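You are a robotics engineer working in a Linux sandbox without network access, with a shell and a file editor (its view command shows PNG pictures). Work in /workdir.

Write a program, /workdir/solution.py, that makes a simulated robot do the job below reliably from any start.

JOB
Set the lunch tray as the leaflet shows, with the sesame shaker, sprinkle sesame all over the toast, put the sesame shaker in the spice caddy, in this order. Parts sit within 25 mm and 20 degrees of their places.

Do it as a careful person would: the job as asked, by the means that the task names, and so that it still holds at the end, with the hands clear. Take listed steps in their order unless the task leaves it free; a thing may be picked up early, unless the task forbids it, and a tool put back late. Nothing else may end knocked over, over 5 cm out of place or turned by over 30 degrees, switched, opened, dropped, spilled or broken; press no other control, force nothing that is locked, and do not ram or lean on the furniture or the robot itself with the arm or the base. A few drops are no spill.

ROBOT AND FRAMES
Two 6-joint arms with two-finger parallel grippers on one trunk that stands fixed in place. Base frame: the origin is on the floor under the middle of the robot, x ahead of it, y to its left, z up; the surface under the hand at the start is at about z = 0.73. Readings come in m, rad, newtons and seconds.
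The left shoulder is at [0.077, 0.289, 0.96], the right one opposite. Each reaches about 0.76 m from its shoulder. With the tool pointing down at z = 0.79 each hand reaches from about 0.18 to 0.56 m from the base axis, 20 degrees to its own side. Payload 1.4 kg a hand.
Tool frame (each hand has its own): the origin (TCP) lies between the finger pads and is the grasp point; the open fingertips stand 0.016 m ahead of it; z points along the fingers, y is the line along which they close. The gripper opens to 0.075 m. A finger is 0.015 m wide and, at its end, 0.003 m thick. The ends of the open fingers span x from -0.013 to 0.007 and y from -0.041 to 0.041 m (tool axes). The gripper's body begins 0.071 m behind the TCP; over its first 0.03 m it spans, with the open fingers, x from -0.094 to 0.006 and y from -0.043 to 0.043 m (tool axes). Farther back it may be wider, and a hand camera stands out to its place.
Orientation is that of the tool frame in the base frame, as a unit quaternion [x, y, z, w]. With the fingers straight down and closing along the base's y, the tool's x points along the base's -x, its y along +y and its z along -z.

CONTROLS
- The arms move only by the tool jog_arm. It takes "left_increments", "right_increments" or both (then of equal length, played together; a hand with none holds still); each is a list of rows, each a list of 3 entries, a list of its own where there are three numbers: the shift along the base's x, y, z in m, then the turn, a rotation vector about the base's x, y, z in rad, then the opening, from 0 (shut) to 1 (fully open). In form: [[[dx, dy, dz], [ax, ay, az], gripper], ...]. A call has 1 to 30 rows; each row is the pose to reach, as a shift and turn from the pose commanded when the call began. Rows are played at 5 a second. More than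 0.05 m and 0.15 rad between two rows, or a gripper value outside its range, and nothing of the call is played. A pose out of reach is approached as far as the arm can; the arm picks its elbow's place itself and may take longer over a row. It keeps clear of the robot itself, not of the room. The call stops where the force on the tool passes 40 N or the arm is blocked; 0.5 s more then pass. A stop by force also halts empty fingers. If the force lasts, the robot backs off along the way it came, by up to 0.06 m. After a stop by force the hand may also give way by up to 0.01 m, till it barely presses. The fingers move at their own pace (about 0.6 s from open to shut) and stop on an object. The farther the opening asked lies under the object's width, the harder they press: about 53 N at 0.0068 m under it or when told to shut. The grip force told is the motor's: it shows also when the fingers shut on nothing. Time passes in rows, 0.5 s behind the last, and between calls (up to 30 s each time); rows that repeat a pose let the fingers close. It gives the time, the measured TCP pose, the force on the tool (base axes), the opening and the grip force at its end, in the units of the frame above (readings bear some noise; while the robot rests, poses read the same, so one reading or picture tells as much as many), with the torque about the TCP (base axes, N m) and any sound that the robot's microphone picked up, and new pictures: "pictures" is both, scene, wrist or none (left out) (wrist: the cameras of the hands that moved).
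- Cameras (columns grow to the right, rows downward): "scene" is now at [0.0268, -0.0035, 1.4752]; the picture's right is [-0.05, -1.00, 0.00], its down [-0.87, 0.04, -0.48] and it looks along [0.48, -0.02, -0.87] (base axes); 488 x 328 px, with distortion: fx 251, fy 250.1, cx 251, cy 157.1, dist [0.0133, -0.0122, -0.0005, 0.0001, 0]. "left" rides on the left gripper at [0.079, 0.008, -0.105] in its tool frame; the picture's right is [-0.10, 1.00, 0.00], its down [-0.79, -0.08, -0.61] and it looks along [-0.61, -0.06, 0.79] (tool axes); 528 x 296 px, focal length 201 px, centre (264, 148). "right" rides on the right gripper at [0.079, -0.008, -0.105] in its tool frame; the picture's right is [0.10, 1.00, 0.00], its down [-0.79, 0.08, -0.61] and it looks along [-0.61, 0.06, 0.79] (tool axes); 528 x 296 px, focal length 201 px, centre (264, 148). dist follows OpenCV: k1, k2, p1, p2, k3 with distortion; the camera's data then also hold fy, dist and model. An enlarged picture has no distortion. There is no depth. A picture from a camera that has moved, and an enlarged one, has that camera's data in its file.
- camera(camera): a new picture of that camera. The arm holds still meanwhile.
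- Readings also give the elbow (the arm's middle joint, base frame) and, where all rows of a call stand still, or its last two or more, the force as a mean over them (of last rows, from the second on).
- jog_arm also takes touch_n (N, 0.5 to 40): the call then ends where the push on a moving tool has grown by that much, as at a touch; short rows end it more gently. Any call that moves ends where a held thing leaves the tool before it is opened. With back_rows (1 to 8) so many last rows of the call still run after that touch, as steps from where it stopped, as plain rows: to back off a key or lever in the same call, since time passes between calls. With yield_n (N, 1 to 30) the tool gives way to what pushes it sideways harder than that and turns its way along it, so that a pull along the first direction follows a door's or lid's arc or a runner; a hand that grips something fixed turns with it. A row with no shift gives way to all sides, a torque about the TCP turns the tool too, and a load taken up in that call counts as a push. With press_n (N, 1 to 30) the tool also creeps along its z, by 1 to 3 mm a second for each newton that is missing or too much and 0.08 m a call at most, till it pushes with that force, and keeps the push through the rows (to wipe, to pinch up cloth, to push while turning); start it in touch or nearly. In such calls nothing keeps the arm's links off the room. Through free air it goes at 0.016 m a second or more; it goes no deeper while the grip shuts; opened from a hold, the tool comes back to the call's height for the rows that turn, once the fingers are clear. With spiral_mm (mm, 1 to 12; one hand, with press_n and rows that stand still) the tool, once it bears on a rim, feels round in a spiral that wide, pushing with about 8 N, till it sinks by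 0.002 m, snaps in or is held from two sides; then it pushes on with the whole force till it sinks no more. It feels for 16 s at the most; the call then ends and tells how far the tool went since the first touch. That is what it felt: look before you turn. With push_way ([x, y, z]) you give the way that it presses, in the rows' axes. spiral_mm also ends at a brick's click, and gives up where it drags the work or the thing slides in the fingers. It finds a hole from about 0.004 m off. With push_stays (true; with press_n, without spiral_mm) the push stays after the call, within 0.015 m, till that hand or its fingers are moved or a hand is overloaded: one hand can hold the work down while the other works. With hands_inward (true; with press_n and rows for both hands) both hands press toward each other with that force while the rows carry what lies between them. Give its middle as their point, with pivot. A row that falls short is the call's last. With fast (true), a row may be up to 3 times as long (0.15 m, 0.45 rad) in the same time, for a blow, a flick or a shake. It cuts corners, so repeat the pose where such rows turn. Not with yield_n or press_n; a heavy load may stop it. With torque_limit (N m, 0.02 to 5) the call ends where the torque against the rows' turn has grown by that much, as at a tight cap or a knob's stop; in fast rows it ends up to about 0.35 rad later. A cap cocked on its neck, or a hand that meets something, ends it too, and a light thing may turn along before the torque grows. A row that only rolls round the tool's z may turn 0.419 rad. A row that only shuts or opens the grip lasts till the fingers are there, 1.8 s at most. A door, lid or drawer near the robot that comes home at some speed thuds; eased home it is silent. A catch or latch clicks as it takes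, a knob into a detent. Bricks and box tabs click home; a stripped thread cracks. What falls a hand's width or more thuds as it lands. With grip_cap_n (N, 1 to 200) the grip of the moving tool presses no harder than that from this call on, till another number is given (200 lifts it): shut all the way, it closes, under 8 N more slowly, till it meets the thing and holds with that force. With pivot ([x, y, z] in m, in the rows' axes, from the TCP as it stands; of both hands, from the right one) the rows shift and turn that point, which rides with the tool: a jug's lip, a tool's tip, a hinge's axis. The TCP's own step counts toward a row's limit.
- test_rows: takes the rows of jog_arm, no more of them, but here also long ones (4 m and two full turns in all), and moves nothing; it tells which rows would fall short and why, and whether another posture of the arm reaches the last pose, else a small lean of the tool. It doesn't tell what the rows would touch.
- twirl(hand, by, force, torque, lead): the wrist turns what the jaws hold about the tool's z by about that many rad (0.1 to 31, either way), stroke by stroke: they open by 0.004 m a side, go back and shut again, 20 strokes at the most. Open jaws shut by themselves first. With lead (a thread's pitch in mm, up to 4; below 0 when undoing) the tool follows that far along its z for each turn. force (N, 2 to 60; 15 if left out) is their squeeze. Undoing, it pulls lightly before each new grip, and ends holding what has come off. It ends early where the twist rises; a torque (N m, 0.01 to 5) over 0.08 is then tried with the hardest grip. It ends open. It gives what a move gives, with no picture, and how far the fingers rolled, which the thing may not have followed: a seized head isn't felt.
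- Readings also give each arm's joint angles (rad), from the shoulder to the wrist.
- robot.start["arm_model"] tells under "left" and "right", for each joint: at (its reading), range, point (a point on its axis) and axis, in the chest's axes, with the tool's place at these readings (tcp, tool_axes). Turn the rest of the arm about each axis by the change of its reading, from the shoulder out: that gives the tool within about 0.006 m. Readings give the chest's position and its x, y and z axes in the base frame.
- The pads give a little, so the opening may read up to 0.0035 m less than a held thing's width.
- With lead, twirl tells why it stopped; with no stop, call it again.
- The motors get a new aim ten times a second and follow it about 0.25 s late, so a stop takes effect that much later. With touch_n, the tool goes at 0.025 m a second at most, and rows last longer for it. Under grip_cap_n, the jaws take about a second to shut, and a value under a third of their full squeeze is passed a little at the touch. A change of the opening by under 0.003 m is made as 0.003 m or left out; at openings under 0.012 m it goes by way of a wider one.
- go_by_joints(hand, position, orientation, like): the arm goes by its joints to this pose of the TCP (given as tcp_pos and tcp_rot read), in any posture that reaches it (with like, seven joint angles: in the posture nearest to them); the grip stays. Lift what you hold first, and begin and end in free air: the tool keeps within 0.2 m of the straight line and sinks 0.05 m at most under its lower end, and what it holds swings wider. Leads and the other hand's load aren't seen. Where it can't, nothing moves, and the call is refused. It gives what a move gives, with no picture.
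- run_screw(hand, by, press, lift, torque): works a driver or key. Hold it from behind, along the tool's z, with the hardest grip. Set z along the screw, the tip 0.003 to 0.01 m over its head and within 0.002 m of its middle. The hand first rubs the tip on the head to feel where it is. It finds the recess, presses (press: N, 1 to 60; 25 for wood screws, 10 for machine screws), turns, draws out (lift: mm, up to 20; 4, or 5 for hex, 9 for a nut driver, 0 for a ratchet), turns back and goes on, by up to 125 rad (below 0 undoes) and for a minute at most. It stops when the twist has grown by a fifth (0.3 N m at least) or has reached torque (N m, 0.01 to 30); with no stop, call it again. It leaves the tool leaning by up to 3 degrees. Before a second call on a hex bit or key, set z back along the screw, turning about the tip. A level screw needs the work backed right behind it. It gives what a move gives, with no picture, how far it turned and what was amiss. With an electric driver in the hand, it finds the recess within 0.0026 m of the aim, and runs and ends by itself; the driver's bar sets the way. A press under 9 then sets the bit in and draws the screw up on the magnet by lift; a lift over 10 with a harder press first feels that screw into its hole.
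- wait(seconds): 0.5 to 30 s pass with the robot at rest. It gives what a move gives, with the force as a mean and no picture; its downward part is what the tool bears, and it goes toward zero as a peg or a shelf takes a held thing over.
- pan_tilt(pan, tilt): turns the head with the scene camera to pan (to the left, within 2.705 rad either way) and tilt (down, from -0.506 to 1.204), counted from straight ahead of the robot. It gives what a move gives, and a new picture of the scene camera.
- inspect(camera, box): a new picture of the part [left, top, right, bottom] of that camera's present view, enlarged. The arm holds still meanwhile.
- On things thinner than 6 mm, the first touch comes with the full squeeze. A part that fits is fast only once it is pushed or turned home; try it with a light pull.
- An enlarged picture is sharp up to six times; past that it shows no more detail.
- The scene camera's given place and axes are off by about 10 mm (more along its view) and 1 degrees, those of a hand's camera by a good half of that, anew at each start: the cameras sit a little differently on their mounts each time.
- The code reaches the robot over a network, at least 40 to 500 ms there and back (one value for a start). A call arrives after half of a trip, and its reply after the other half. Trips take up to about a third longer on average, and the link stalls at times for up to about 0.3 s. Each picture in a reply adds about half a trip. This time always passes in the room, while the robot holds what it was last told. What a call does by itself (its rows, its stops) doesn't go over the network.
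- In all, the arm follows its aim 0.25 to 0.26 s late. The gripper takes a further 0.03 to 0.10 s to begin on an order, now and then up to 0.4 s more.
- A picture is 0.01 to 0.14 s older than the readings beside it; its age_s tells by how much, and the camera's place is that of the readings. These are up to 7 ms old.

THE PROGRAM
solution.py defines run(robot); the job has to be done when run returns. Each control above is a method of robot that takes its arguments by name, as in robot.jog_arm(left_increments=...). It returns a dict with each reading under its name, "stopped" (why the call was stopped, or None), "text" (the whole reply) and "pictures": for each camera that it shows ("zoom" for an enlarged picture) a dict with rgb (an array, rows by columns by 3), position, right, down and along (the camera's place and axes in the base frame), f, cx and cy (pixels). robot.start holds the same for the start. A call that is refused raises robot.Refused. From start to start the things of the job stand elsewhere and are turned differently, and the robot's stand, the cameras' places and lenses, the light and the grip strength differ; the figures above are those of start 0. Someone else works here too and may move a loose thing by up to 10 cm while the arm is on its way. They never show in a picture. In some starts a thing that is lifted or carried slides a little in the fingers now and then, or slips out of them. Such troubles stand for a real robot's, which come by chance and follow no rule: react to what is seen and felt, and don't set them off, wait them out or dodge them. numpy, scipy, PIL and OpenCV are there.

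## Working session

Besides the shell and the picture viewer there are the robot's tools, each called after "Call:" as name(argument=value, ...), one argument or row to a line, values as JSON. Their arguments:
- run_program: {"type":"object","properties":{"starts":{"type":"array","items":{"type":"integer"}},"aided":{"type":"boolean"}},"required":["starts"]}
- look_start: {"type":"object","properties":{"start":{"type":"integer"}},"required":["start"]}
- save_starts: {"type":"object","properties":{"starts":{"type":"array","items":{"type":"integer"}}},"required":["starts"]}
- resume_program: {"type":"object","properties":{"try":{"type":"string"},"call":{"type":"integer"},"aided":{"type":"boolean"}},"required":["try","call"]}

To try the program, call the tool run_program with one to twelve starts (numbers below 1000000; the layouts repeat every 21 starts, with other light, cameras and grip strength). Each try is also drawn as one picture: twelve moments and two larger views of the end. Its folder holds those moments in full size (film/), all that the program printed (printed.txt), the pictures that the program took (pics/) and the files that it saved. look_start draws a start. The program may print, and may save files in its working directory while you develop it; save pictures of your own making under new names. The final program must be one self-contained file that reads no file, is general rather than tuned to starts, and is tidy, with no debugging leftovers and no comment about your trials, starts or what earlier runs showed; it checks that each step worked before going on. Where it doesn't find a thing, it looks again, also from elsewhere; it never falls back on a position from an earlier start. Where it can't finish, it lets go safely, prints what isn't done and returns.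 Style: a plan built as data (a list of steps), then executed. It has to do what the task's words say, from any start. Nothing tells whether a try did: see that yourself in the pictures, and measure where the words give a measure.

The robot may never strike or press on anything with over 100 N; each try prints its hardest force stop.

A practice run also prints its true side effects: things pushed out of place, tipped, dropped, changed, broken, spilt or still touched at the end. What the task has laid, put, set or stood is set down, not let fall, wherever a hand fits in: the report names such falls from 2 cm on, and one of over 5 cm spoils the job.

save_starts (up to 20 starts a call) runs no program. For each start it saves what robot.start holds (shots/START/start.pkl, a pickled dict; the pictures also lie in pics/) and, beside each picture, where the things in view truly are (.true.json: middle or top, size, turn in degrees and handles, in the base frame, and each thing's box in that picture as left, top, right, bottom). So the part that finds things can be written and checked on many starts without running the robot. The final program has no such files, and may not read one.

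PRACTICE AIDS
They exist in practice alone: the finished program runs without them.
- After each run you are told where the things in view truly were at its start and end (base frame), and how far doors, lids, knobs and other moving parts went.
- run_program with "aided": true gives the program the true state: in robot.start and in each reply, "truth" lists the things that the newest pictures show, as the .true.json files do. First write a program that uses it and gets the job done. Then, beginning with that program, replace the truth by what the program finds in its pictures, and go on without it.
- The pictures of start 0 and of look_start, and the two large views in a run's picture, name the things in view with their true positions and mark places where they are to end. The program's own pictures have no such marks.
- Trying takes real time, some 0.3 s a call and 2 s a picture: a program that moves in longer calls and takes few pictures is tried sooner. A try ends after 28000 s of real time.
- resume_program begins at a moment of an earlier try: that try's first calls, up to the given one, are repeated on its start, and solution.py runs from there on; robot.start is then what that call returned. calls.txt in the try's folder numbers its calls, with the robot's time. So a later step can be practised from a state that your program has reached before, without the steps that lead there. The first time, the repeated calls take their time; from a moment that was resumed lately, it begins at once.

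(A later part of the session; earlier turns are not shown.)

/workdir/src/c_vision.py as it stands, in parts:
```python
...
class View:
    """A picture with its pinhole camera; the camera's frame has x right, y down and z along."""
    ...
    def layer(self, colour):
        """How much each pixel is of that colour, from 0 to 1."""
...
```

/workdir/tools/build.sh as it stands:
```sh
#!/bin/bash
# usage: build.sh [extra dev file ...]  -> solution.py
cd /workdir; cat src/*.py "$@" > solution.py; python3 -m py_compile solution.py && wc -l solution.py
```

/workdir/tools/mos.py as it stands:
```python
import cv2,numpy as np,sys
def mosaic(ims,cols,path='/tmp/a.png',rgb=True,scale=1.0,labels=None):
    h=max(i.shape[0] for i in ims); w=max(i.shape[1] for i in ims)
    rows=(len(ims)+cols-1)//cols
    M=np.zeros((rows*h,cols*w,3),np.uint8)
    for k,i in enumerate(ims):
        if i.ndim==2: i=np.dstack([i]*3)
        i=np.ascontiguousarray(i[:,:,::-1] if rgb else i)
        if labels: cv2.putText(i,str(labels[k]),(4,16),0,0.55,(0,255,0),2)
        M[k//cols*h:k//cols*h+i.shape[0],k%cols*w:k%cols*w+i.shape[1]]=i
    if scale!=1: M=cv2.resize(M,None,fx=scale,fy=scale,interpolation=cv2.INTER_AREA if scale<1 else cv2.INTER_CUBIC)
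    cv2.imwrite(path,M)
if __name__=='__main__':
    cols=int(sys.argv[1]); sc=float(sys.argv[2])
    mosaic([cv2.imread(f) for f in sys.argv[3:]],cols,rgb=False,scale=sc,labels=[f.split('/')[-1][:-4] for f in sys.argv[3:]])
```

Call:
run_program(
  starts=[0,1],
  aided=true,
)

```text
start 0: the program ran to its end; ended at 929 s after 457 calls; force stops 0; side effects: none; picture: runs/030_start0/film.png
truly, at the start (base frame, m): lunch tray middle [0.417, -0.001, 0.738], turned -80.0 degrees; toast plate middle [0.366, 0.338, 0.74], turned -78.0 degrees; goulash bowl middle [0.3, -0.295, 0.758], turned -89.0 degrees; sprout salad dish middle [0.428, -0.292, 0.747], turned -99.0 degrees; small milk pack middle [0.253, -0.449, 0.766], turned -90.0 degrees; mandarin middle [0.439, -0.428, 0.75], turned 102.0 degrees; grape jelly cup middle [0.451, -0.569, 0.747], turned -43.0 degrees; school spoon middle [0.532, -0.384, 0.746], turned -102.0 degrees; drinking straw middle [0.583, -0.26, 0.797], turned -108.0 degrees; sesame shaker middle [0.607, 0.265, 0.773], turned 20.0 degrees; honey toast middle [0.367, 0.338, 0.743]; caddy top [0.589, 0.389, 0.735], turned -86.0 degrees; spoon rest middle [0.533, -0.377, 0.736], turned -102.0 degrees
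truly, at the end (base frame, m): lunch tray middle [0.417, -0.001, 0.738], turned -80.0 degrees; toast plate middle [0.373, 0.06, 0.744], turned -57.0 degrees; goulash bowl middle [0.418, -0.11, 0.762], turned -99.0 degrees; sprout salad dish middle [0.5, -0.008, 0.751], turned -112.0 degrees; small milk pack middle [0.526, -0.115, 0.77], turned -80.0 degrees; mandarin middle [0.489, 0.143, 0.754], turned 96.0 degrees; grape jelly cup middle [0.5, 0.074, 0.751], turned -48.0 degrees; school spoon middle [0.33, -0.107, 0.738], turned -80.0 degrees; drinking straw middle [0.527, -0.115, 0.799], turned -123.0 degrees; sesame shaker middle [0.589, 0.386, 0.778], turned 129.0 degrees; honey toast middle [0.372, 0.058, 0.747]; caddy top [0.589, 0.389, 0.735], turned -86.0 degrees
shaker: no grip for the shaker
shaker: no grip for the shaker
shaker: no grip for the shaker
shaker: no grip for the shaker
Not done: set_thing shaker, caddy

start 1: the program ran to its end; ended at 544 s after 317 calls; force stops 0; side effects: ln straw broken; picture: runs/030_start1/film.png
truly, at the start (base frame, m): lunch tray middle [0.356, 0.016, 0.738], turned 91.0 degrees; toast plate middle [0.295, 0.332, 0.74], turned -84.0 degrees; goulash bowl middle [0.277, -0.272, 0.758], turned 10.0 degrees; sprout salad dish middle [0.424, -0.232, 0.747], turned -94.0 degrees; small milk pack middle [0.283, -0.538, 0.766], turned -42.0 degrees; mandarin middle [0.266, -0.457, 0.75], turned 178.0 degrees; grape jelly cup middle [0.625, -0.389, 0.747], turned 27.0 degrees; school spoon middle [0.463, -0.371, 0.746], turned -95.0 degrees; drinking straw middle [0.603, -0.226, 0.797], turned -68.0 degrees; sesame shaker middle [0.517, 0.245, 0.773], turned -145.0 degrees; honey toast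 middle [0.296, 0.332, 0.743]; caddy top [0.478, 0.384, 0.735], turned -67.0 degrees; spice caddy middle [0.478, 0.384, 0.741], turned -67.0 degrees; spoon rest middle [0.463, -0.364, 0.736], turned -95.0 degrees; school lunch leaflet middle [0.71, 0.065, 0.863], turned -81.0 degrees; straw holder middle [0.603, -0.226, 0.747], turned -68.0 degrees
truly, at the end (base frame, m): lunch tray middle [0.356, 0.016, 0.738], turned 91.0 degrees; toast plate middle [0.321, 0.086, 0.744], turned -83.0 degrees; goulash bowl middle [0.337, -0.089, 0.762], turned 9.0 degrees; sprout salad dish middle [0.436, -0.006, 0.751], turned -92.0 degrees; small milk pack middle [0.448, -0.116, 0.77], turned 1.0 degrees; mandarin middle [0.266, -0.457, 0.75], turned 178.0 degrees; grape jelly cup middle [0.625, -0.389, 0.747], turned 27.0 degrees; school spoon middle [0.463, -0.371, 0.746], turned -95.0 degrees; sesame shaker middle [0.517, 0.245, 0.773], turned -145.0 degrees; honey toast middle [0.322, 0.085, 0.747]; caddy top [0.478, 0.384, 0.735], turned -67.0 degrees
milk: the milk slipped out of the fingers
straw: the fingers didn't close on the straw
straw: the fingers didn't close on the straw
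straw: the fingers didn't close on the straw
straw: the straw isn't where it was
straw: the straw isn't where it was
Not done: stick_in straw, milk
Not done: set_thing mandarin, tray
Not done: set_thing jelly, tray
Not done: set_thing spoon, tray
Not done: sprinkle shaker, toast
Not done: set_thing shaker, caddy
```

```bash
cd /workdir; sed -n '/TAKE straw/,$p' runs/030_start0/log.txt | cut -c1-210; echo -------; sed -n '/TAKE milk/,$p' runs/030_start1/log.txt | cut -c1-210 | head -50
```

```text
[165] TAKE straw right tilt 24 at [ -2.5   0.7 111.2] cpu 13
[167] look r straw d [ 0  1  0  3 -1 -1] str 0.89/37 | straw pos [ 557.3 -268.3  735. ] tilt 0.1 TRUE [0.583, -0.26, 0.797] z0 0.735 tilt 0 yaw -108.0
[169] look r straw d [ 0  0  0  2 -1 -1] str 0.85/39 | straw pos [ 557.5 -268.5  735. ] tilt 0.1 TRUE [0.583, -0.26, 0.797] z0 0.735 tilt 0 yaw -108.0
[175]   fingers 0.015 width 0.0156 grip 0.0 F [ 1.7 -0.7  0.8]
[176]   fingers 0.005 width 0.0055 grip 1.1 F [2.2 0.2 2.4]
[179] look r None d [0 0 0 0 0 0] str 1.00/41 | straw pos [ 557.1 -266.3  778.1] tilt 0.2 TRUE [0.583, -0.259, 0.84] z0 0.777 tilt 1 yaw -110.0
[181]   travel heights [48.1 88. ] cost 0.49
[182] look r milk d [ 0  0  1  1 -2 -1] tra 1.00/9 mil 1.00/39 spo 1.00/53 str 0.98/41 | straw pos [ 501.7 -120.3  820.1] tilt 0.6 TRUE [0.524, -0.114, 0.884] z0 0.821 tilt 1 yaw -117.0
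[184] look r milk d [ 0  0  0  0 -2  0] tra 1.00/15 mil 1.00/39 spo 0.96/51 str 1.00/41 | straw pos [ 500.6 -121.4  817.8] tilt 0.4 TRUE [0.525, -0.114, 0.881] z0 0.819 tilt 0 yaw -118.0
[185] end [-3.4  0.2] model tip [-1.7  0.5 85.6] F [-4.  -2.3 -2.2] TRUE [0.525, -0.114, 0.881] z0 0.819 tilt 0 yaw -118.0
[187] end [3.9 0. ] model tip [-2.4  0.8 74.7] F [4.5 2.4 1.1] TRUE [0.524, -0.114, 0.869] z0 0.806 tilt 1 yaw -119.0
[189] end [ 3.1 -0.5] model tip [-0.4  0.9 68.5] F [ 0.4 -0.3  0.8] TRUE [0.526, -0.114, 0.863] z0 0.801 tilt 1 yaw -119.0
[191] end [ 3.3 -1.1] model tip [-0.3  1.8 56.7] F [-0.2 -0.9  1.1] TRUE [0.526, -0.114, 0.851] z0 0.788 tilt 1 yaw -121.0
[191] ENTER True
[193]   fingers 0.017 width 0.0164 grip 0.2 F [0.7 0.  0.3]
[202] sticks_out True
[202] scan missing  tra0.79 lea0.99 pla0.97 toa0.80 bow0.73 mil0.67 jel0.88 man0.90 sal0.95 spo1.00 cad0.89 sha0.60
[202] TAKE mandarin right tilt 34 at [-1.8 -3.1 24.6] cpu 15
[205] look r mandarin d [ 0  1  0  8  2 -2] tra 0.23/40 pla 0.54/13 bow 0.36/11 mil 0.29/38 man 0.97/31 spo 0.92/39 cad 0.71/7 sha 0.69/16 | mandarin pos [ 411.5 -432.4  730.1] tilt 0.0 TRUE [0.439, -0.428, 0.7
[207] look r mandarin d [ 0  1  0  4  2 -1] tra 0.18/33 pla 0.56/9 mil 0.20/41 man 0.88/42 spo 0.90/40 sha 0.88/16 | mandarin pos [ 411.3 -433.8  730. ] tilt 0.0 TRUE [0.439, -0.428, 0.75] z0 0.73 tilt 0 yaw 10
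[210]   reach err [  1.8  -1.2  -1.9  -6.5 -10.9   1. ] F [ 0.   0.6 -1.1]
[214]   fingers 0.000 width 0.0511 grip 5.6 F [-0.9  0.   0.1]
[217]   reach err [  2.1  -1.7   0.4  -3.6 -11.    3.8] F [-0.5 -0.1 -1.6]
[218] look r None d [ 0  0  0  2  3 -2] tra 0.13/15 pla 0.43/14 bow 0.00/6 mil 0.05/22 spo 0.84/32 man 0.67/33 | mandarin pos [ 411.1 -434.1  740.6] tilt 3.3 TRUE [0.439, -0.428, 0.762] z0 0.741 tilt 1 yaw 102.
[221]   travel heights [12. 36.] cost 0.37
[222] look r tray d [-2  3  3 10  0  1] tra 0.84/51 pla 1.00/53 sha 0.94/16 man 0.67/33 | mandarin pos [464.8 145.1 769.9] tilt 1.3 TRUE [0.485, 0.147, 0.793] z0 0.771 tilt 4 yaw 97.0
[225] look r tray d [-1 -1 -1 -3  1  0] tra 0.98/46 pla 1.00/58 sha 1.00/16 man 0.65/34 | mandarin pos [465.3 139.1 767.7] tilt 1.6 TRUE [0.484, 0.141, 0.79] z0 0.768 tilt 4 yaw 97.0
[229]   fingers 0.062 width 0.0620 grip 0.0 F [-2.3 -2.8  1.4]
[238] sticks_out True
[238] scan missing  tra0.73 lea0.99 pla0.97 toa0.80 bow0.73 mil0.65 jel0.88 man0.90 sal0.95 spo1.00 cad0.89 sha0.61
[238] TAKE jelly right tilt 24 at [-1.1 -1.8 34.3] cpu 17
[241] look r jelly d [ 0 -1 -1 -4  0 -3] tra 0.18/17 jel 0.78/45 spo 0.91/32 | jelly pos [ 422.9 -575.2  730.1] tilt 0.0 TRUE [0.451, -0.569, 0.747] z0 0.73 tilt 0 yaw -43.0
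[243] look r jelly d [ 0  0 -1  0  4 -2] tra 0.23/13 mil 0.22/9 jel 0.66/61 spo 0.94/32 | jelly pos [ 422.7 -574.6  730.2] tilt 0.0 TRUE [0.451, -0.569, 0.747] z0 0.73 tilt 0 yaw -43.0
[250]   fingers 0.000 width 0.0491 grip 4.8 F [ 3.3 -3.3 -0.6]
[253]   reach err [  3.8  -3.    1.  -11.1 -14.8  -0.2] F [ 0.9 -1.7 -1.7]
[254] look r None d [-1  0  0  2  3 -3] tra 0.33/15 pla 0.60/5 spo 0.91/32 jel 0.23/53 | jelly pos [ 417.8 -570.9  740.8] tilt 1.3 TRUE [0.448, -0.567, 0.757] z0 0.74 tilt 1 yaw -43.0
[257]   reach err [-2.4  1.9 -1.1  7.1  9.2  0.2] F [ 3.1 -3.5 -1.1]
[258] look r None d [ 0  0  0  1  1 -1] tra 0.23/13 pla 0.50/4 spo 0.88/32 jel 0.27/52 | jelly pos [ 425.1 -576.6  743.1] tilt 0.6 TRUE [0.454, -0.572, 0.76] z0 0.742 tilt 1 yaw -43.0
[261]   travel heights [13.1 51.2] cost 0.54
[262] look r tray d [-1  2  1  3 -2  3] tra 1.00/29 pla 1.00/56 man 0.80/20 sal 1.00/32 cad 0.38/8 sha 0.94/16 jel 0.45/53 | jelly pos [479.   71.  784.7] tilt 2.1 TRUE [0.499, 0.074, 0.805] z0 0.787 tilt 1 yaw
[266] look r tray d [ 0 -1 -1 -4  0 -1] tra 1.00/24 pla 1.00/56 man 0.81/21 sal 1.00/38 cad 0.50/6 sha 1.00/16 jel 0.49/53 | jelly pos [478.2  67.3 782.9] tilt 1.2 TRUE [0.501, 0.071, 0.801] z0 0.784 tilt 1 yaw
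[268] look r tray d [ 0  0  1 -1 -3 -1] tra 1.00/18 pla 1.00/60 man 0.83/18 sal 1.00/59 cad 0.50/6 sha 1.00/16 jel 0.52/54 | jelly pos [480.5  69.2 756.1] tilt 1.6 TRUE [0.502, 0.072, 0.775] z0 0.757 tilt 2 yaw
[271]   fingers 0.060 width 0.0601 grip 0.1 F [-6.1 -4.   0. ]
[280] sticks_out True
[280] scan missing  tra0.74 lea1.00 pla0.98 toa0.80 bow0.73 mil0.64 jel0.87 man0.90 sal0.92 spo1.00 cad0.88 sha0.60
[280] TAKE spoon right tilt 12 at [-7.3 -0.  17.3] cpu 19
[283] look r spoon d [ 0 -1  0 -3  1  2] tra 0.48/23 pla 0.80/5 bow 0.46/13 mil 0.71/7 spo 1.00/56 | spoon pos [ 503.  -388.5  742. ] tilt 0.0 TRUE [0.532, -0.384, 0.746] z0 0.742 tilt 0 yaw -102.0
[285] look r spoon d [-1  0  0  1  4  3] tra 0.33/24 spo 0.91/82 | spoon pos [ 503.2 -390.7  741.9] tilt 0.0 TRUE [0.532, -0.384, 0.746] z0 0.742 tilt 0 yaw -102.0
[288]   reach err [  3.2   0.7   0.7  -0.3 -16.   -3.2] F [ 5.2  0.3 -1.9]
[291]   reach err [-4.2 -1.1 -1.4  0.5 15.7  2.1] F [-1.4  0.2  1.9]
[292]   MOVED school spoon [ 532. -384.  746.] -> [ 537. -386.  746.] tilt 1 yaw -102.0 -103.0
[292]   fingers 0.000 width 0.0121 grip 26.0 F [-0.6 -0.4  1.4]
[295]   reach err [  3.8   0.4   3.4  -0.2 -11.8  -0.5] F [2.  0.  0.4]
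[296] look r None d [0 0 0 0 1 1] tra 0.24/25 spo 0.93/56 | spoon pos [ 505.2 -391.7  754.7] tilt 5.0 TRUE [0.533, -0.386, 0.76] z0 0.755 tilt 0 yaw -102.0
[298] look r None d [ 0  0  0 -1  0  0] tra 0.30/30 spo 0.93/57 | spoon pos [ 503.9 -389.9  760.5] tilt 1.8 TRUE [0.532, -0.383, 0.765] z0 0.757 tilt 5 yaw -102.0
[300]   travel heights [30.5 36. ] cost 0.29
[301] look r tray d [ 1  0  2  0 -8 -5] tra 0.93/27 pla 0.82/17 bow 0.92/36 jel 0.69/26 sal 0.68/19 spo 0.91/54 | spoon pos [ 301.9 -109.9  768.5] tilt 2.1 TRUE [0.328, -0.108, 0.773] z0 0.766 tilt 6 yaw -81.0
[303] look r tray d [-1  0  1 -1  1  0] tra 1.00/20 pla 0.89/19 bow 0.93/69 jel 0.35/17 man 1.00/6 sal 0.61/18 spo 0.91/55 | spoon pos [ 299.7 -108.9  769.2] tilt 0.9 TRUE [0.326, -0.106, 0.773] z0 0.765 tilt 8
[308]   fingers 0.023 width 0.0230 grip 0.1 F [-1.5 -1.8  4.7]
[317] sticks_out True
[317] scan missing  tra0.73 lea1.00 pla0.98 toa0.80 bow0.73 mil0.65 jel0.89 man0.90 sal0.95 spo1.00 cad0.88 sha0.59
[317] TAKE shaker left tilt 56 at [-1.6  1.6 48.3] cpu 21
[320] look l shaker d [ 1 -1  2 -3 -5  1] tra 0.95/19 pla 1.00/23 bow 0.76/29 mil 0.48/33 jel 0.72/32 man 0.44/16 sal 0.64/22 sha 0.94/16 | shaker pos [582.7 259.3 729.9] tilt 0.0 TRUE [0.607, 0.265, 0.773] z0 
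[323] look l shaker d [ 0  0  0  0  0 -1] tra 0.77/22 pla 1.00/20 bow 0.06/18 mil 0.19/32 jel 0.19/32 man 0.79/42 sal 0.61/23 sha 1.00/16 | shaker pos [581.8 260.5 729.9] tilt 0.0 TRUE [0.607, 0.265, 0.773] z0 
[328]   fingers 0.000 width 0.0413 grip 25.5 F [-2.4 -0.3  2. ]
[331] look l None d [ 0  0 -1 -1  2  1] tra 0.50/32 bow 0.00/10 mil 0.13/39 jel 0.05/22 man 0.59/29 sal 0.26/27 cad 0.23/31 sha 0.67/21 | shaker pos [582.1 259.8 741.2] tilt 1.2 TRUE [0.607, 0.263, 0.785] z0 0.
[334]   travel heights [12.  48.2] cost 0.35
[335] look l plate d [ 1  0  1 -1 -6 -2] tra 0.50/12 pla 0.82/38 jel 0.09/35 man 0.00/15 sal 0.14/56 cad 0.77/22 sha 0.40/20 | shaker pos [349.9  51.5 779.4] tilt 0.6 TRUE [0.376, 0.059, 0.822] z0 0.779 tilt 2 
[358] look l None d [ 0  0  0 -3 -3  0] tra 0.67/9 pla 0.95/37 jel 0.03/35 man 0.00/16 sal 0.18/56 cad 0.82/22 sha 0.40/20 | shaker pos [350.3  50.8 779.7] tilt 0.8 TRUE [0.377, 0.059, 0.822] z0 0.779 tilt 1 ya
[360]   travel heights [49.7 12. ] cost 0.33
[366] sticks_out True
[366] scan missing  tra0.74 lea1.00 pla0.96 toa0.79 bow0.72 mil0.64 jel0.88 man0.90 sal0.93 spo1.00 cad0.92
[367] specks 759
[367] bare [0 0 0 1 0 0 1 1 1]
[368] specks 747
[368] bare [0 0 0 1 0 0 1 1 1]
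[370]   travel heights [12. 48.] cost 0.32
[371] look l plate d [ 0  0  0 -1 -2 -1] tra 0.64/14 pla 0.92/39 jel 0.08/37 man 0.35/17 sal 0.21/29 cad 0.57/23 sha 0.40/20 | shaker pos [341.7  81.  777.2] tilt 0.3 TRUE [0.367, 0.088, 0.82] z0 0.776 tilt 2 y
[384] look l None d [ 0  1  0  0 -2  1] tra 0.73/15 pla 0.95/39 jel 0.05/37 man 0.35/17 sal 0.22/32 cad 0.61/23 sha 0.48/21 | shaker pos [343.6  78.3 778.9] tilt 0.5 TRUE [0.369, 0.086, 0.822] z0 0.778 tilt 1 y
[386]   travel heights [48.9 12. ] cost 0.32
[392] sticks_out True
[392] scan missing  tra0.72 lea1.00 pla0.97 toa0.78 bow0.71 mil0.64 jel0.89 man0.90 sal0.95 spo1.00 cad0.91
[393] specks 798
[393] bare [0 0 0 0 0 0 1 1 1]
[394] specks 793
[394] bare [0 0 0 0 0 0 1 1 1]
[396]   travel heights [12. 48.] cost 0.31
[397] look l plate d [ 0  0  0 -1 -2  0] tra 0.57/14 pla 0.92/38 jel 0.03/35 man 0.41/17 sal 0.21/28 cad 0.52/23 sha 0.40/20 | shaker pos [331.1  82.  778.7] tilt 0.7 TRUE [0.357, 0.089, 0.822] z0 0.778 tilt 1 
[408] look l None d [ 0  0  1 -1 -2  0] tra 0.62/13 pla 0.92/38 jel 0.06/35 man 0.41/17 sal 0.21/29 cad 0.52/23 sha 0.40/20 | shaker pos [330.2  80.8 778.3] tilt 0.2 TRUE [0.356, 0.087, 0.821] z0 0.778 tilt 1 y
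[410]   travel heights [48.3 12. ] cost 0.31
[416] sticks_out True
[416] scan missing  tra0.73 lea1.00 pla0.98 toa0.77 bow0.71 mil0.65 jel0.89 man0.87 sal0.95 spo1.00 cad0.92
[418]   travel heights [12. 34.] cost 0.24
[419] look l caddy d [ 0 -1 -2 -3  4 -1] cad 0.52/56 sha 0.40/20 | shaker pos [559.7 375.7 761.3] tilt 0.6 TRUE [0.584, 0.384, 0.807] z0 0.764 tilt 1 yaw 130.0
[421] look l caddy d [ 0  0  0 -1  0  0] cad 0.49/55 sha 0.40/20 | shaker pos [564.3 378.9 762. ] tilt 0.2 TRUE [0.588, 0.385, 0.807] z0 0.764 tilt 2 yaw 130.0
[424]   fingers 0.052 width 0.0523 grip 0.0 F [-3.8  0.2  1.8]
[433] sticks_out True
[433] scan missing  tra0.73 lea0.99 pla0.97 toa0.79 bow0.71 mil0.64 jel0.90 man0.90 sal0.95 spo1.00 cad0.76 sha0.40
[433] RELAY None
[433] TROUBLE no grip for the shaker
[439] sticks_out True
[439] scan missing  tra0.73 lea0.99 pla0.97 toa0.78 bow0.71 mil0.65 jel0.90 man0.89 sal0.95 spo1.00 cad0.77 sha0.40
[439] RELAY None
[439] TROUBLE no grip for the shaker
[445] sticks_out True
[445] scan missing  tra0.73 lea0.99 pla0.97 toa0.79 bow0.71 mil0.64 jel0.90 man0.90 sal0.95 spo1.00 cad0.76 sha0.40
[445] RELAY None
[445] TROUBLE no grip for the shaker
[451] sticks_out True
[451] scan missing  tra0.73 lea0.99 pla0.97 toa0.78 bow0.71 mil0.65 jel0.90 man0.90 sal0.96 spo1.00 cad0.75 sha0.40
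[451] RELAY None
[451] TROUBLE no grip for the shaker
[457] sticks_out True
[457] scan missing  tra0.74 lea1.00 pla0.97 toa0.78 bow0.71 mil0.64 jel0.90 man0.89 sal0.95 spo1.00 cad0.76 sha0.40
[457] END cpu 37
[457] FINAL pla[ 4 -2] bow[2 7] sal[-4 -1] mil[-4 -1] man[ 5 -1] jel[ 3 -4] spo[3 3]
-------
[127] TAKE milk right tilt 0 at [-1.  0. 52.] cpu 11
[130] look r milk d [-1  0  0 -1  1 -3] mil 0.95/61 man 0.95/21 spo 0.94/33 | milk pos [ 292.5 -551.6  730.1] tilt 0.0 TRUE [0.283, -0.538, 0.766] z0 0.73 tilt 0 yaw -42.0
[132] look r milk d [ 0  0 -1  3  0 -1] mil 1.00/76 man 1.00/15 spo 0.60/30 | milk pos [ 292.3 -551.9  730.2] tilt 0.0 TRUE [0.283, -0.538, 0.766] z0 0.73 tilt 0 yaw -42.0
[135]   fingers 0.000 width 0.0529 grip 10.0 F [-1.8  0.9  2.1]
[138]   reach err [ 2.  -2.4  1.  -8.7 -8.  -1.1] F [ 1.  -0.2 -1.9]
[139] look r None d [0 0 0 0 0 0] man 1.00/8 mil 1.00/42 | milk pos [ 288.9 -550.3  742. ] tilt 1.4 TRUE [0.281, -0.536, 0.777] z0 0.74 tilt 1 yaw -42.0
[141]   ! jog_arm stopped in row 24 (right hand): the held thing left the tool; the commanded pose is now the measured one stopped in row 24 (right hand): the held thing left the tool; the commanded pose is now
[141] TROUBLE the milk slipped out of the fingers
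[149] scan missing  tra0.86 lea1.00 pla0.92 toa0.74 bow0.78 mil0.87 jel0.84 man0.95 sal0.97 spo1.00 str0.86 cad0.88 sha0.57
[149] TAKE milk right tilt 0 at [-1.  0. 52.] cpu 13
[152] look r milk d [0 0 0 2 2 2] tra 0.50/36 pla 1.00/17 bow 0.47/34 mil 0.95/61 sal 0.61/28 str 0.78/45 | milk pos [ 428.9 -216.4  730. ] tilt 0.0 TRUE [0.417, -0.204, 0.766] z0 0.73 tilt 0 yaw -5.0
[154] look r milk d [0 0 0 1 1 2] tra 0.33/24 bow 0.52/21 mil 0.99/75 sal 0.28/32 str 0.62/48 | milk pos [ 429.1 -216.6  730.1] tilt 0.0 TRUE [0.417, -0.204, 0.766] z0 0.73 tilt 0 yaw -5.0
[158]   reach err [-5.5 -2.  -0.  -7.1 13.5 -1.4] F [-0.1 -0.1  1. ]
[159]   fingers 0.000 width 0.0531 grip 7.3 F [-2.9 -1.9  0.4]
[162]   reach err [  3.6   0.5  -0.5   2.6 -12.5   1.3] F [-1.7 -0.8 -2.2]
[163] look r None d [ 0  0  0  1 -1 -2] tra 0.46/13 bow 0.23/22 sal 0.00/17 str 0.05/37 mil 0.98/43 | milk pos [ 428.8 -217.6  742.1] tilt 1.0 TRUE [0.418, -0.205, 0.778] z0 0.742 tilt 1 yaw -5.0
[165]   travel heights [28. 28.] cost 0.19
[166] look r tray d [ 0  0  0 -2  0  3] tra 1.00/32 pla 0.25/4 bow 0.59/29 sal 0.81/16 mil 0.91/43 | milk pos [ 458.7 -129.   757.1] tilt 0.4 TRUE [0.446, -0.117, 0.793] z0 0.757 tilt 1 yaw 1.0
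[169] look r tray d [ 0 -1 -1 -3  2  0] tra 0.94/31 pla 0.25/4 bow 0.59/29 sal 0.80/15 mil 0.91/43 | milk pos [ 459.2 -128.2  755.4] tilt 0.2 TRUE [0.446, -0.117, 0.79] z0 0.754 tilt 0 yaw 1.0
[173]   fingers 0.064 width 0.0641 grip 0.0 F [ 1.8  1.1 -0.1]
[182] scan missing  tra0.75 lea1.00 pla0.92 toa0.73 bow0.77 mil0.85 jel0.84 man0.95 sal0.95 spo1.00 str0.86 cad0.88 sha0.58
[182] TAKE straw right tilt 34 at [ -2.7  -1.5 110.8] cpu 15
[185] look r straw d [0 1 1 6 0 3] tra 1.00/16 str 1.00/34 cad 0.00/7 sha 1.00/8 | straw pos [ 615.6 -237.5  735.1] tilt 0.0 TRUE [0.603, -0.226, 0.797] z0 0.735 tilt 0 yaw -68.0
[187] look r straw d [0 0 0 0 0 0] tra 1.00/16 str 1.00/37 cad 0.00/6 sha 1.00/4 | straw pos [ 615.5 -237.3  735.1] tilt 0.0 TRUE [0.603, -0.226, 0.797] z0 0.735 tilt 0 yaw -68.0
[191]   reach err [ 2.8  1.3  3.3  2.2 -0.1  1.3] F [ 4.8  1.2 -0.8]
[192]   fingers 0.015 width 0.0151 grip 0.0 F [ 0.9  0.5 -0.5]
[193]   fingers 0.005 width 0.0052 grip 0.2 F [-0.4 -0.2 -0.8]
[194]   MOVED drinking straw [ 602. -224.  798.] -> [ 603. -219.  797.] tilt 5 yaw -75.0 -75.0
[194]   fingers 0.015 width 0.0153 grip 0.1 F [ 0.   0.4 -0.6]
[195]   fingers 0.005 width 0.0063 grip 0.0 F [ 1.8  0.8 -1. ]
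[196]   fingers 0.015 width 0.0153 grip 0.1 F [ 2.1 -0.4 -0.2]
[197]   fingers 0.005 width 0.0048 grip 0.1 F [-0.4  0.2 -0.7]
[198]   fingers 0.015 width 0.0157 grip 0.1 F [-1.1 -0.7 -0.2]
[199]   fingers 0.005 width 0.0055 grip 0.0 F [-0.2 -0.5 -0.1]
[200]   fingers 0.015 width 0.0154 grip 0.1 F [-0.9  0.8 -0.5]
[201]   fingers 0.005 width 0.0048 grip 0.0 F [ 1.8  0.  -1.5]
[202]   fingers 0.015 width 0.0157 grip 0.1 F [ 0.2  0.9 -0.8]
[203]   fingers 0.005 width 0.0055 grip 0.1 F [-0.5  0.1  0.2]
[204]   fingers 0.015 width 0.0154 grip 0.0 F [-0.5 -0.5  0.4]
[205]   fingers 0.005 width 0.0049 grip 0.0 F [-0.7 -0.2 -0.2]
[206]   fingers 0.015 width 0.0160 grip 0.1 F [ 0.4  0.5 -0.3]
[207]   fingers 0.005 width 0.0057 grip 0.0 F [-0.7  0.9 -0.4]
[208]   fingers 0.015 width 0.0157 grip 0.1 F [ 1.5  0.1 -0.2]
[209]   fingers 0.005 width 0.0055 grip 0.1 F [-2.3  0.5 -1.2]
[210]   fingers 0.015 width 0.0154 grip 0.1 F [-0.6 -0.6  0.2]
[211]   fingers 0.005 width 0.0048 grip 0.1 F [1.6 0.4 1.3]
[212]   fingers 0.026 width 0.0258 grip 0.1 F [-0.2 -0.7 -0.4]
[212] TROUBLE the fingers didn't close on the straw
[220] scan missing  tra0.77 lea1.00 pla0.92 toa0.74 bow0.77 mil0.87 jel0.84 man0.94 sal0.97 spo1.00 str0.83 cad0.88 sha0.59
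[220] TAKE straw right tilt 34 at [ -2.7  -1.5 110.8] cpu 17
```

View /workdir/runs/030_start0/film.png

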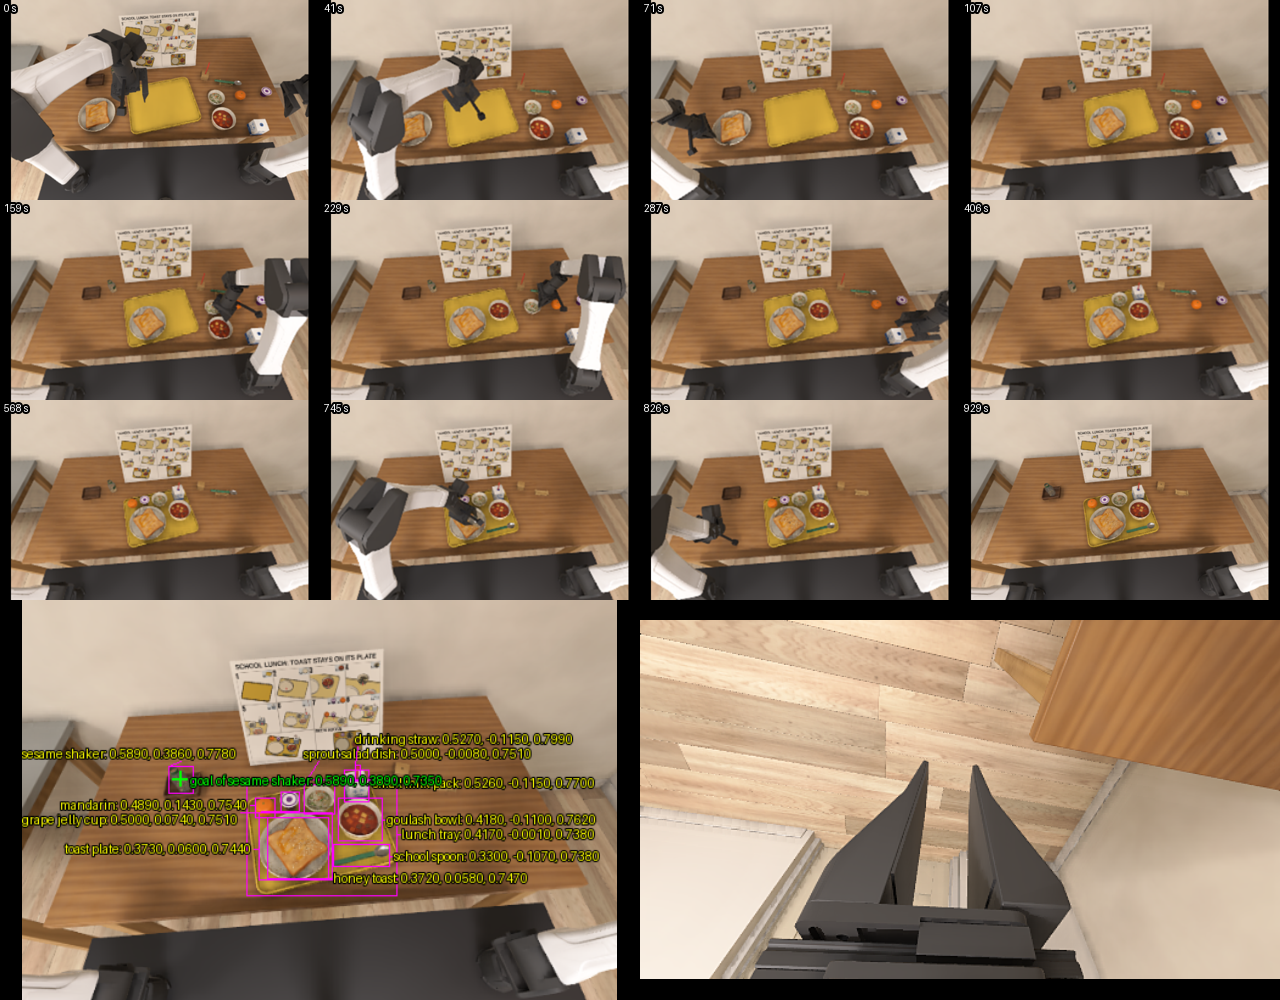

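```bash
cd /workdir; cat > dev/t_grip.py <<'E'
def run(robot):
    n=[0]
    def thick(save=False):
        r=robot.inspect(camera='right',box=[220,95,308,145]); v=View(r['pictures']['zoom'])
        if save: n[0]+=1; cv2.imwrite('g%d.png'%n[0],robot.inspect(camera='right',box=[184,100,344,190])['pictures']['zoom']['rgb'][...,::-1])
        return v.layer('red')[10:30].sum(1).mean()
    def go(op,n=3,dz=0,hand='right',**k):
        r=robot.jog_arm(**{hand+'_increments':[[[0,0,dz],[0,0,0],op/75]]*n},**k)
        return '%.1f/%.1f%s'%(r[hand+'_width']*1000,r[hand+'_grip_force'],'!' if r['stopped'] else '')
    t0=thick(True)
    for op in (7,6.5,6.2,6.0,5.8,5.6,5.4,5.2):
        print('\n',op,end=': ')
        for k in range(6):
            go(op+3.3,grip_cap_n=200)
            print(go(op,2),end=' ')
            if thick(k==0 and op in (7,6,5.6))/t0*6<3.9: print('BROKE'); thick(True); return
E
tools/build.sh dev/t_grip.py
```

```text
1639 solution.py
```

Call:
resume_program(
  try="030_start1",
  call=192,
)

```text
start 1: the program ran to its end; ended at 487 s after 145 calls; force stops 0; side effects: ln straw broken; picture: runs/031_start1/film.png
truly, at the start (base frame, m): lunch tray middle [0.356, 0.016, 0.738], turned 91.0 degrees; toast plate middle [0.295, 0.332, 0.74], turned -84.0 degrees; goulash bowl middle [0.277, -0.272, 0.758], turned 10.0 degrees; sprout salad dish middle [0.424, -0.232, 0.747], turned -94.0 degrees; small milk pack middle [0.283, -0.538, 0.766], turned -42.0 degrees; mandarin middle [0.266, -0.457, 0.75], turned 178.0 degrees; grape jelly cup middle [0.625, -0.389, 0.747], turned 27.0 degrees; school spoon middle [0.463, -0.371, 0.746], turned -95.0 degrees; drinking straw middle [0.603, -0.226, 0.797], turned -68.0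 degrees; sesame shaker middle [0.517, 0.245, 0.773], turned -145.0 degrees; honey toast middle [0.296, 0.332, 0.743]; caddy top [0.478, 0.384, 0.735], turned -67.0 degrees; spice caddy middle [0.478, 0.384, 0.741], turned -67.0 degrees; spoon rest middle [0.463, -0.364, 0.736], turned -95.0 degrees; school lunch leaflet middle [0.71, 0.065, 0.863], turned -81.0 degrees; straw holder middle [0.603, -0.226, 0.747], turned -68.0 degrees
truly, at the end (base frame, m): lunch tray middle [0.356, 0.016, 0.738], turned 91.0 degrees; toast plate middle [0.321, 0.086, 0.744], turned -83.0 degrees; goulash bowl middle [0.337, -0.089, 0.762], turned 9.0 degrees; sprout salad dish middle [0.436, -0.006, 0.751], turned -92.0 degrees; small milk pack middle [0.448, -0.116, 0.77], turned 1.0 degrees; grape jelly cup middle [0.625, -0.389, 0.747], turned 27.0 degrees; school spoon middle [0.463, -0.371, 0.746], turned -95.0 degrees; drinking straw middle [0.605, -0.222, 0.798], turned -74.0 degrees; sesame shaker middle [0.517, 0.245, 0.773], turned -145.0 degrees; honey toast middle [0.322, 0.085, 0.747]; caddy top [0.478, 0.384, 0.735], turned -67.0 degrees; straw holder middle [0.603, -0.224, 0.747], turned -68.0 degrees; spoon rest middle [0.463, -0.364, 0.736], turned -95.0 degrees; school lunch leaflet middle [0.71, 0.065, 0.863], turned -81.0 degrees

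 7: 6.2/0.2 6.3/0.0 6.6/0.0 7.8/0.0 6.3/0.1 7.8/0.0 
 6.5: 7.0/0.0 7.6/0.1 7.0/0.1 6.0/0.0 6.0/0.0 6.7/0.0 
 6.2: 6.2/0.0 6.4/0.0 5.5/1.2 5.7/0.4 6.4/0.2 5.5/1.3 
 6.0: 5.6/1.9 6.2/0.0 6.4/0.1 5.7/1.4 6.7/0.0 5.7/1.6 
 5.8: 5.5/2.9 5.7/1.3 5.5/2.0 6.2/0.1 6.4/0.1 5.7/2.2 
 5.6: 5.3/2.6 5.7/0.1 5.5/2.0 5.9/0.1 5.7/1.7 5.7/0.5 
 5.4: 5.5/2.6 5.7/0.1 5.9/0.1 5.7/2.1 5.7/1.1 5.3/2.7 
 5.2: 5.5/2.3 6.2/0.0 4.8/3.2 5.0/0.1 BROKE
```

```bash
cd /workdir; python3 tools/mos.py 3 0.9 runs/031_start1/g*.png; grep -n "^19[0-5] " runs/030_start1/calls.txt
```

```text
190:190 355.9 s jog_arm
191:191 357.3 s jog_arm
192:192 358.7 s jog_arm
193:193 360.4 s jog_arm
194:194 361.6 s jog_arm
195:195 362.8 s jog_arm
```

View /tmp/a.png

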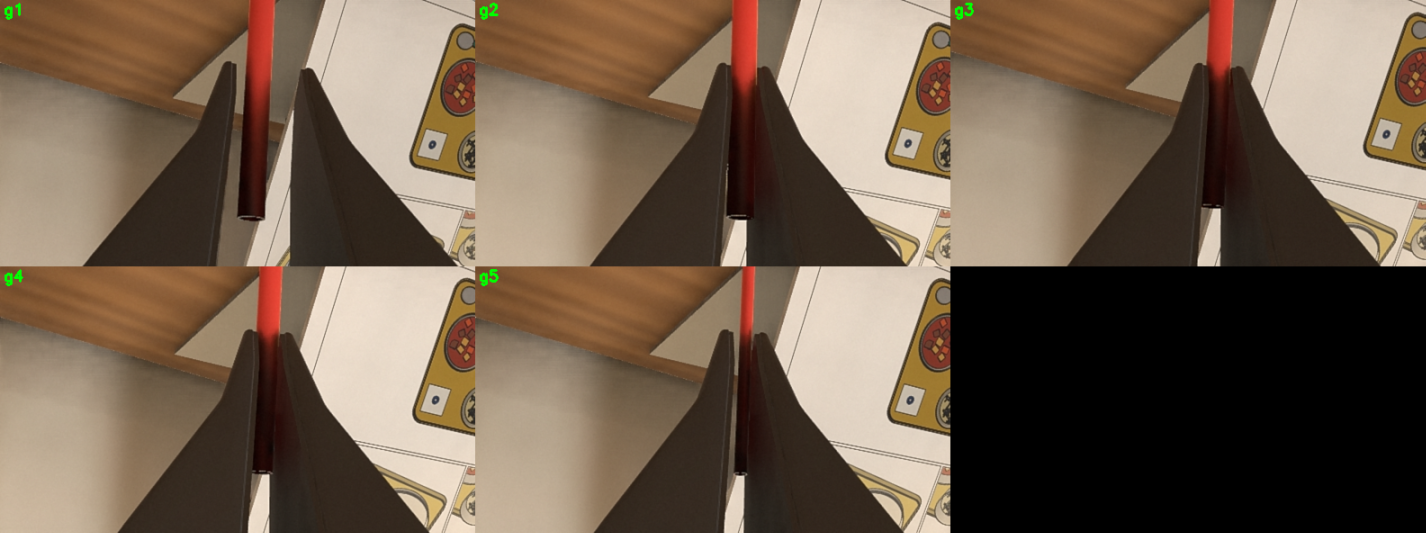

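```bash
cd /workdir
python3 - <<'E'
import cv2,numpy as np
im=cv2.imread('runs/030_start0/v433.jpg'); print(im.shape)
a=cv2.resize(im[40:260,280:620],None,fx=2,fy=2,interpolation=cv2.INTER_CUBIC)
ts=[cv2.imread('runs/030_start0/t%d.png'%k) for k in (367,393)]
t=np.vstack(ts); 
H=max(a.shape[0],t.shape[0]); pad=lambda x: np.pad(x,((0,H-x.shape[0]),(0,0),(0,0)))
cv2.imwrite('/tmp/a.png',np.hstack([pad(a),pad(t)]))
E
```

```text
(645, 1403, 3)
```

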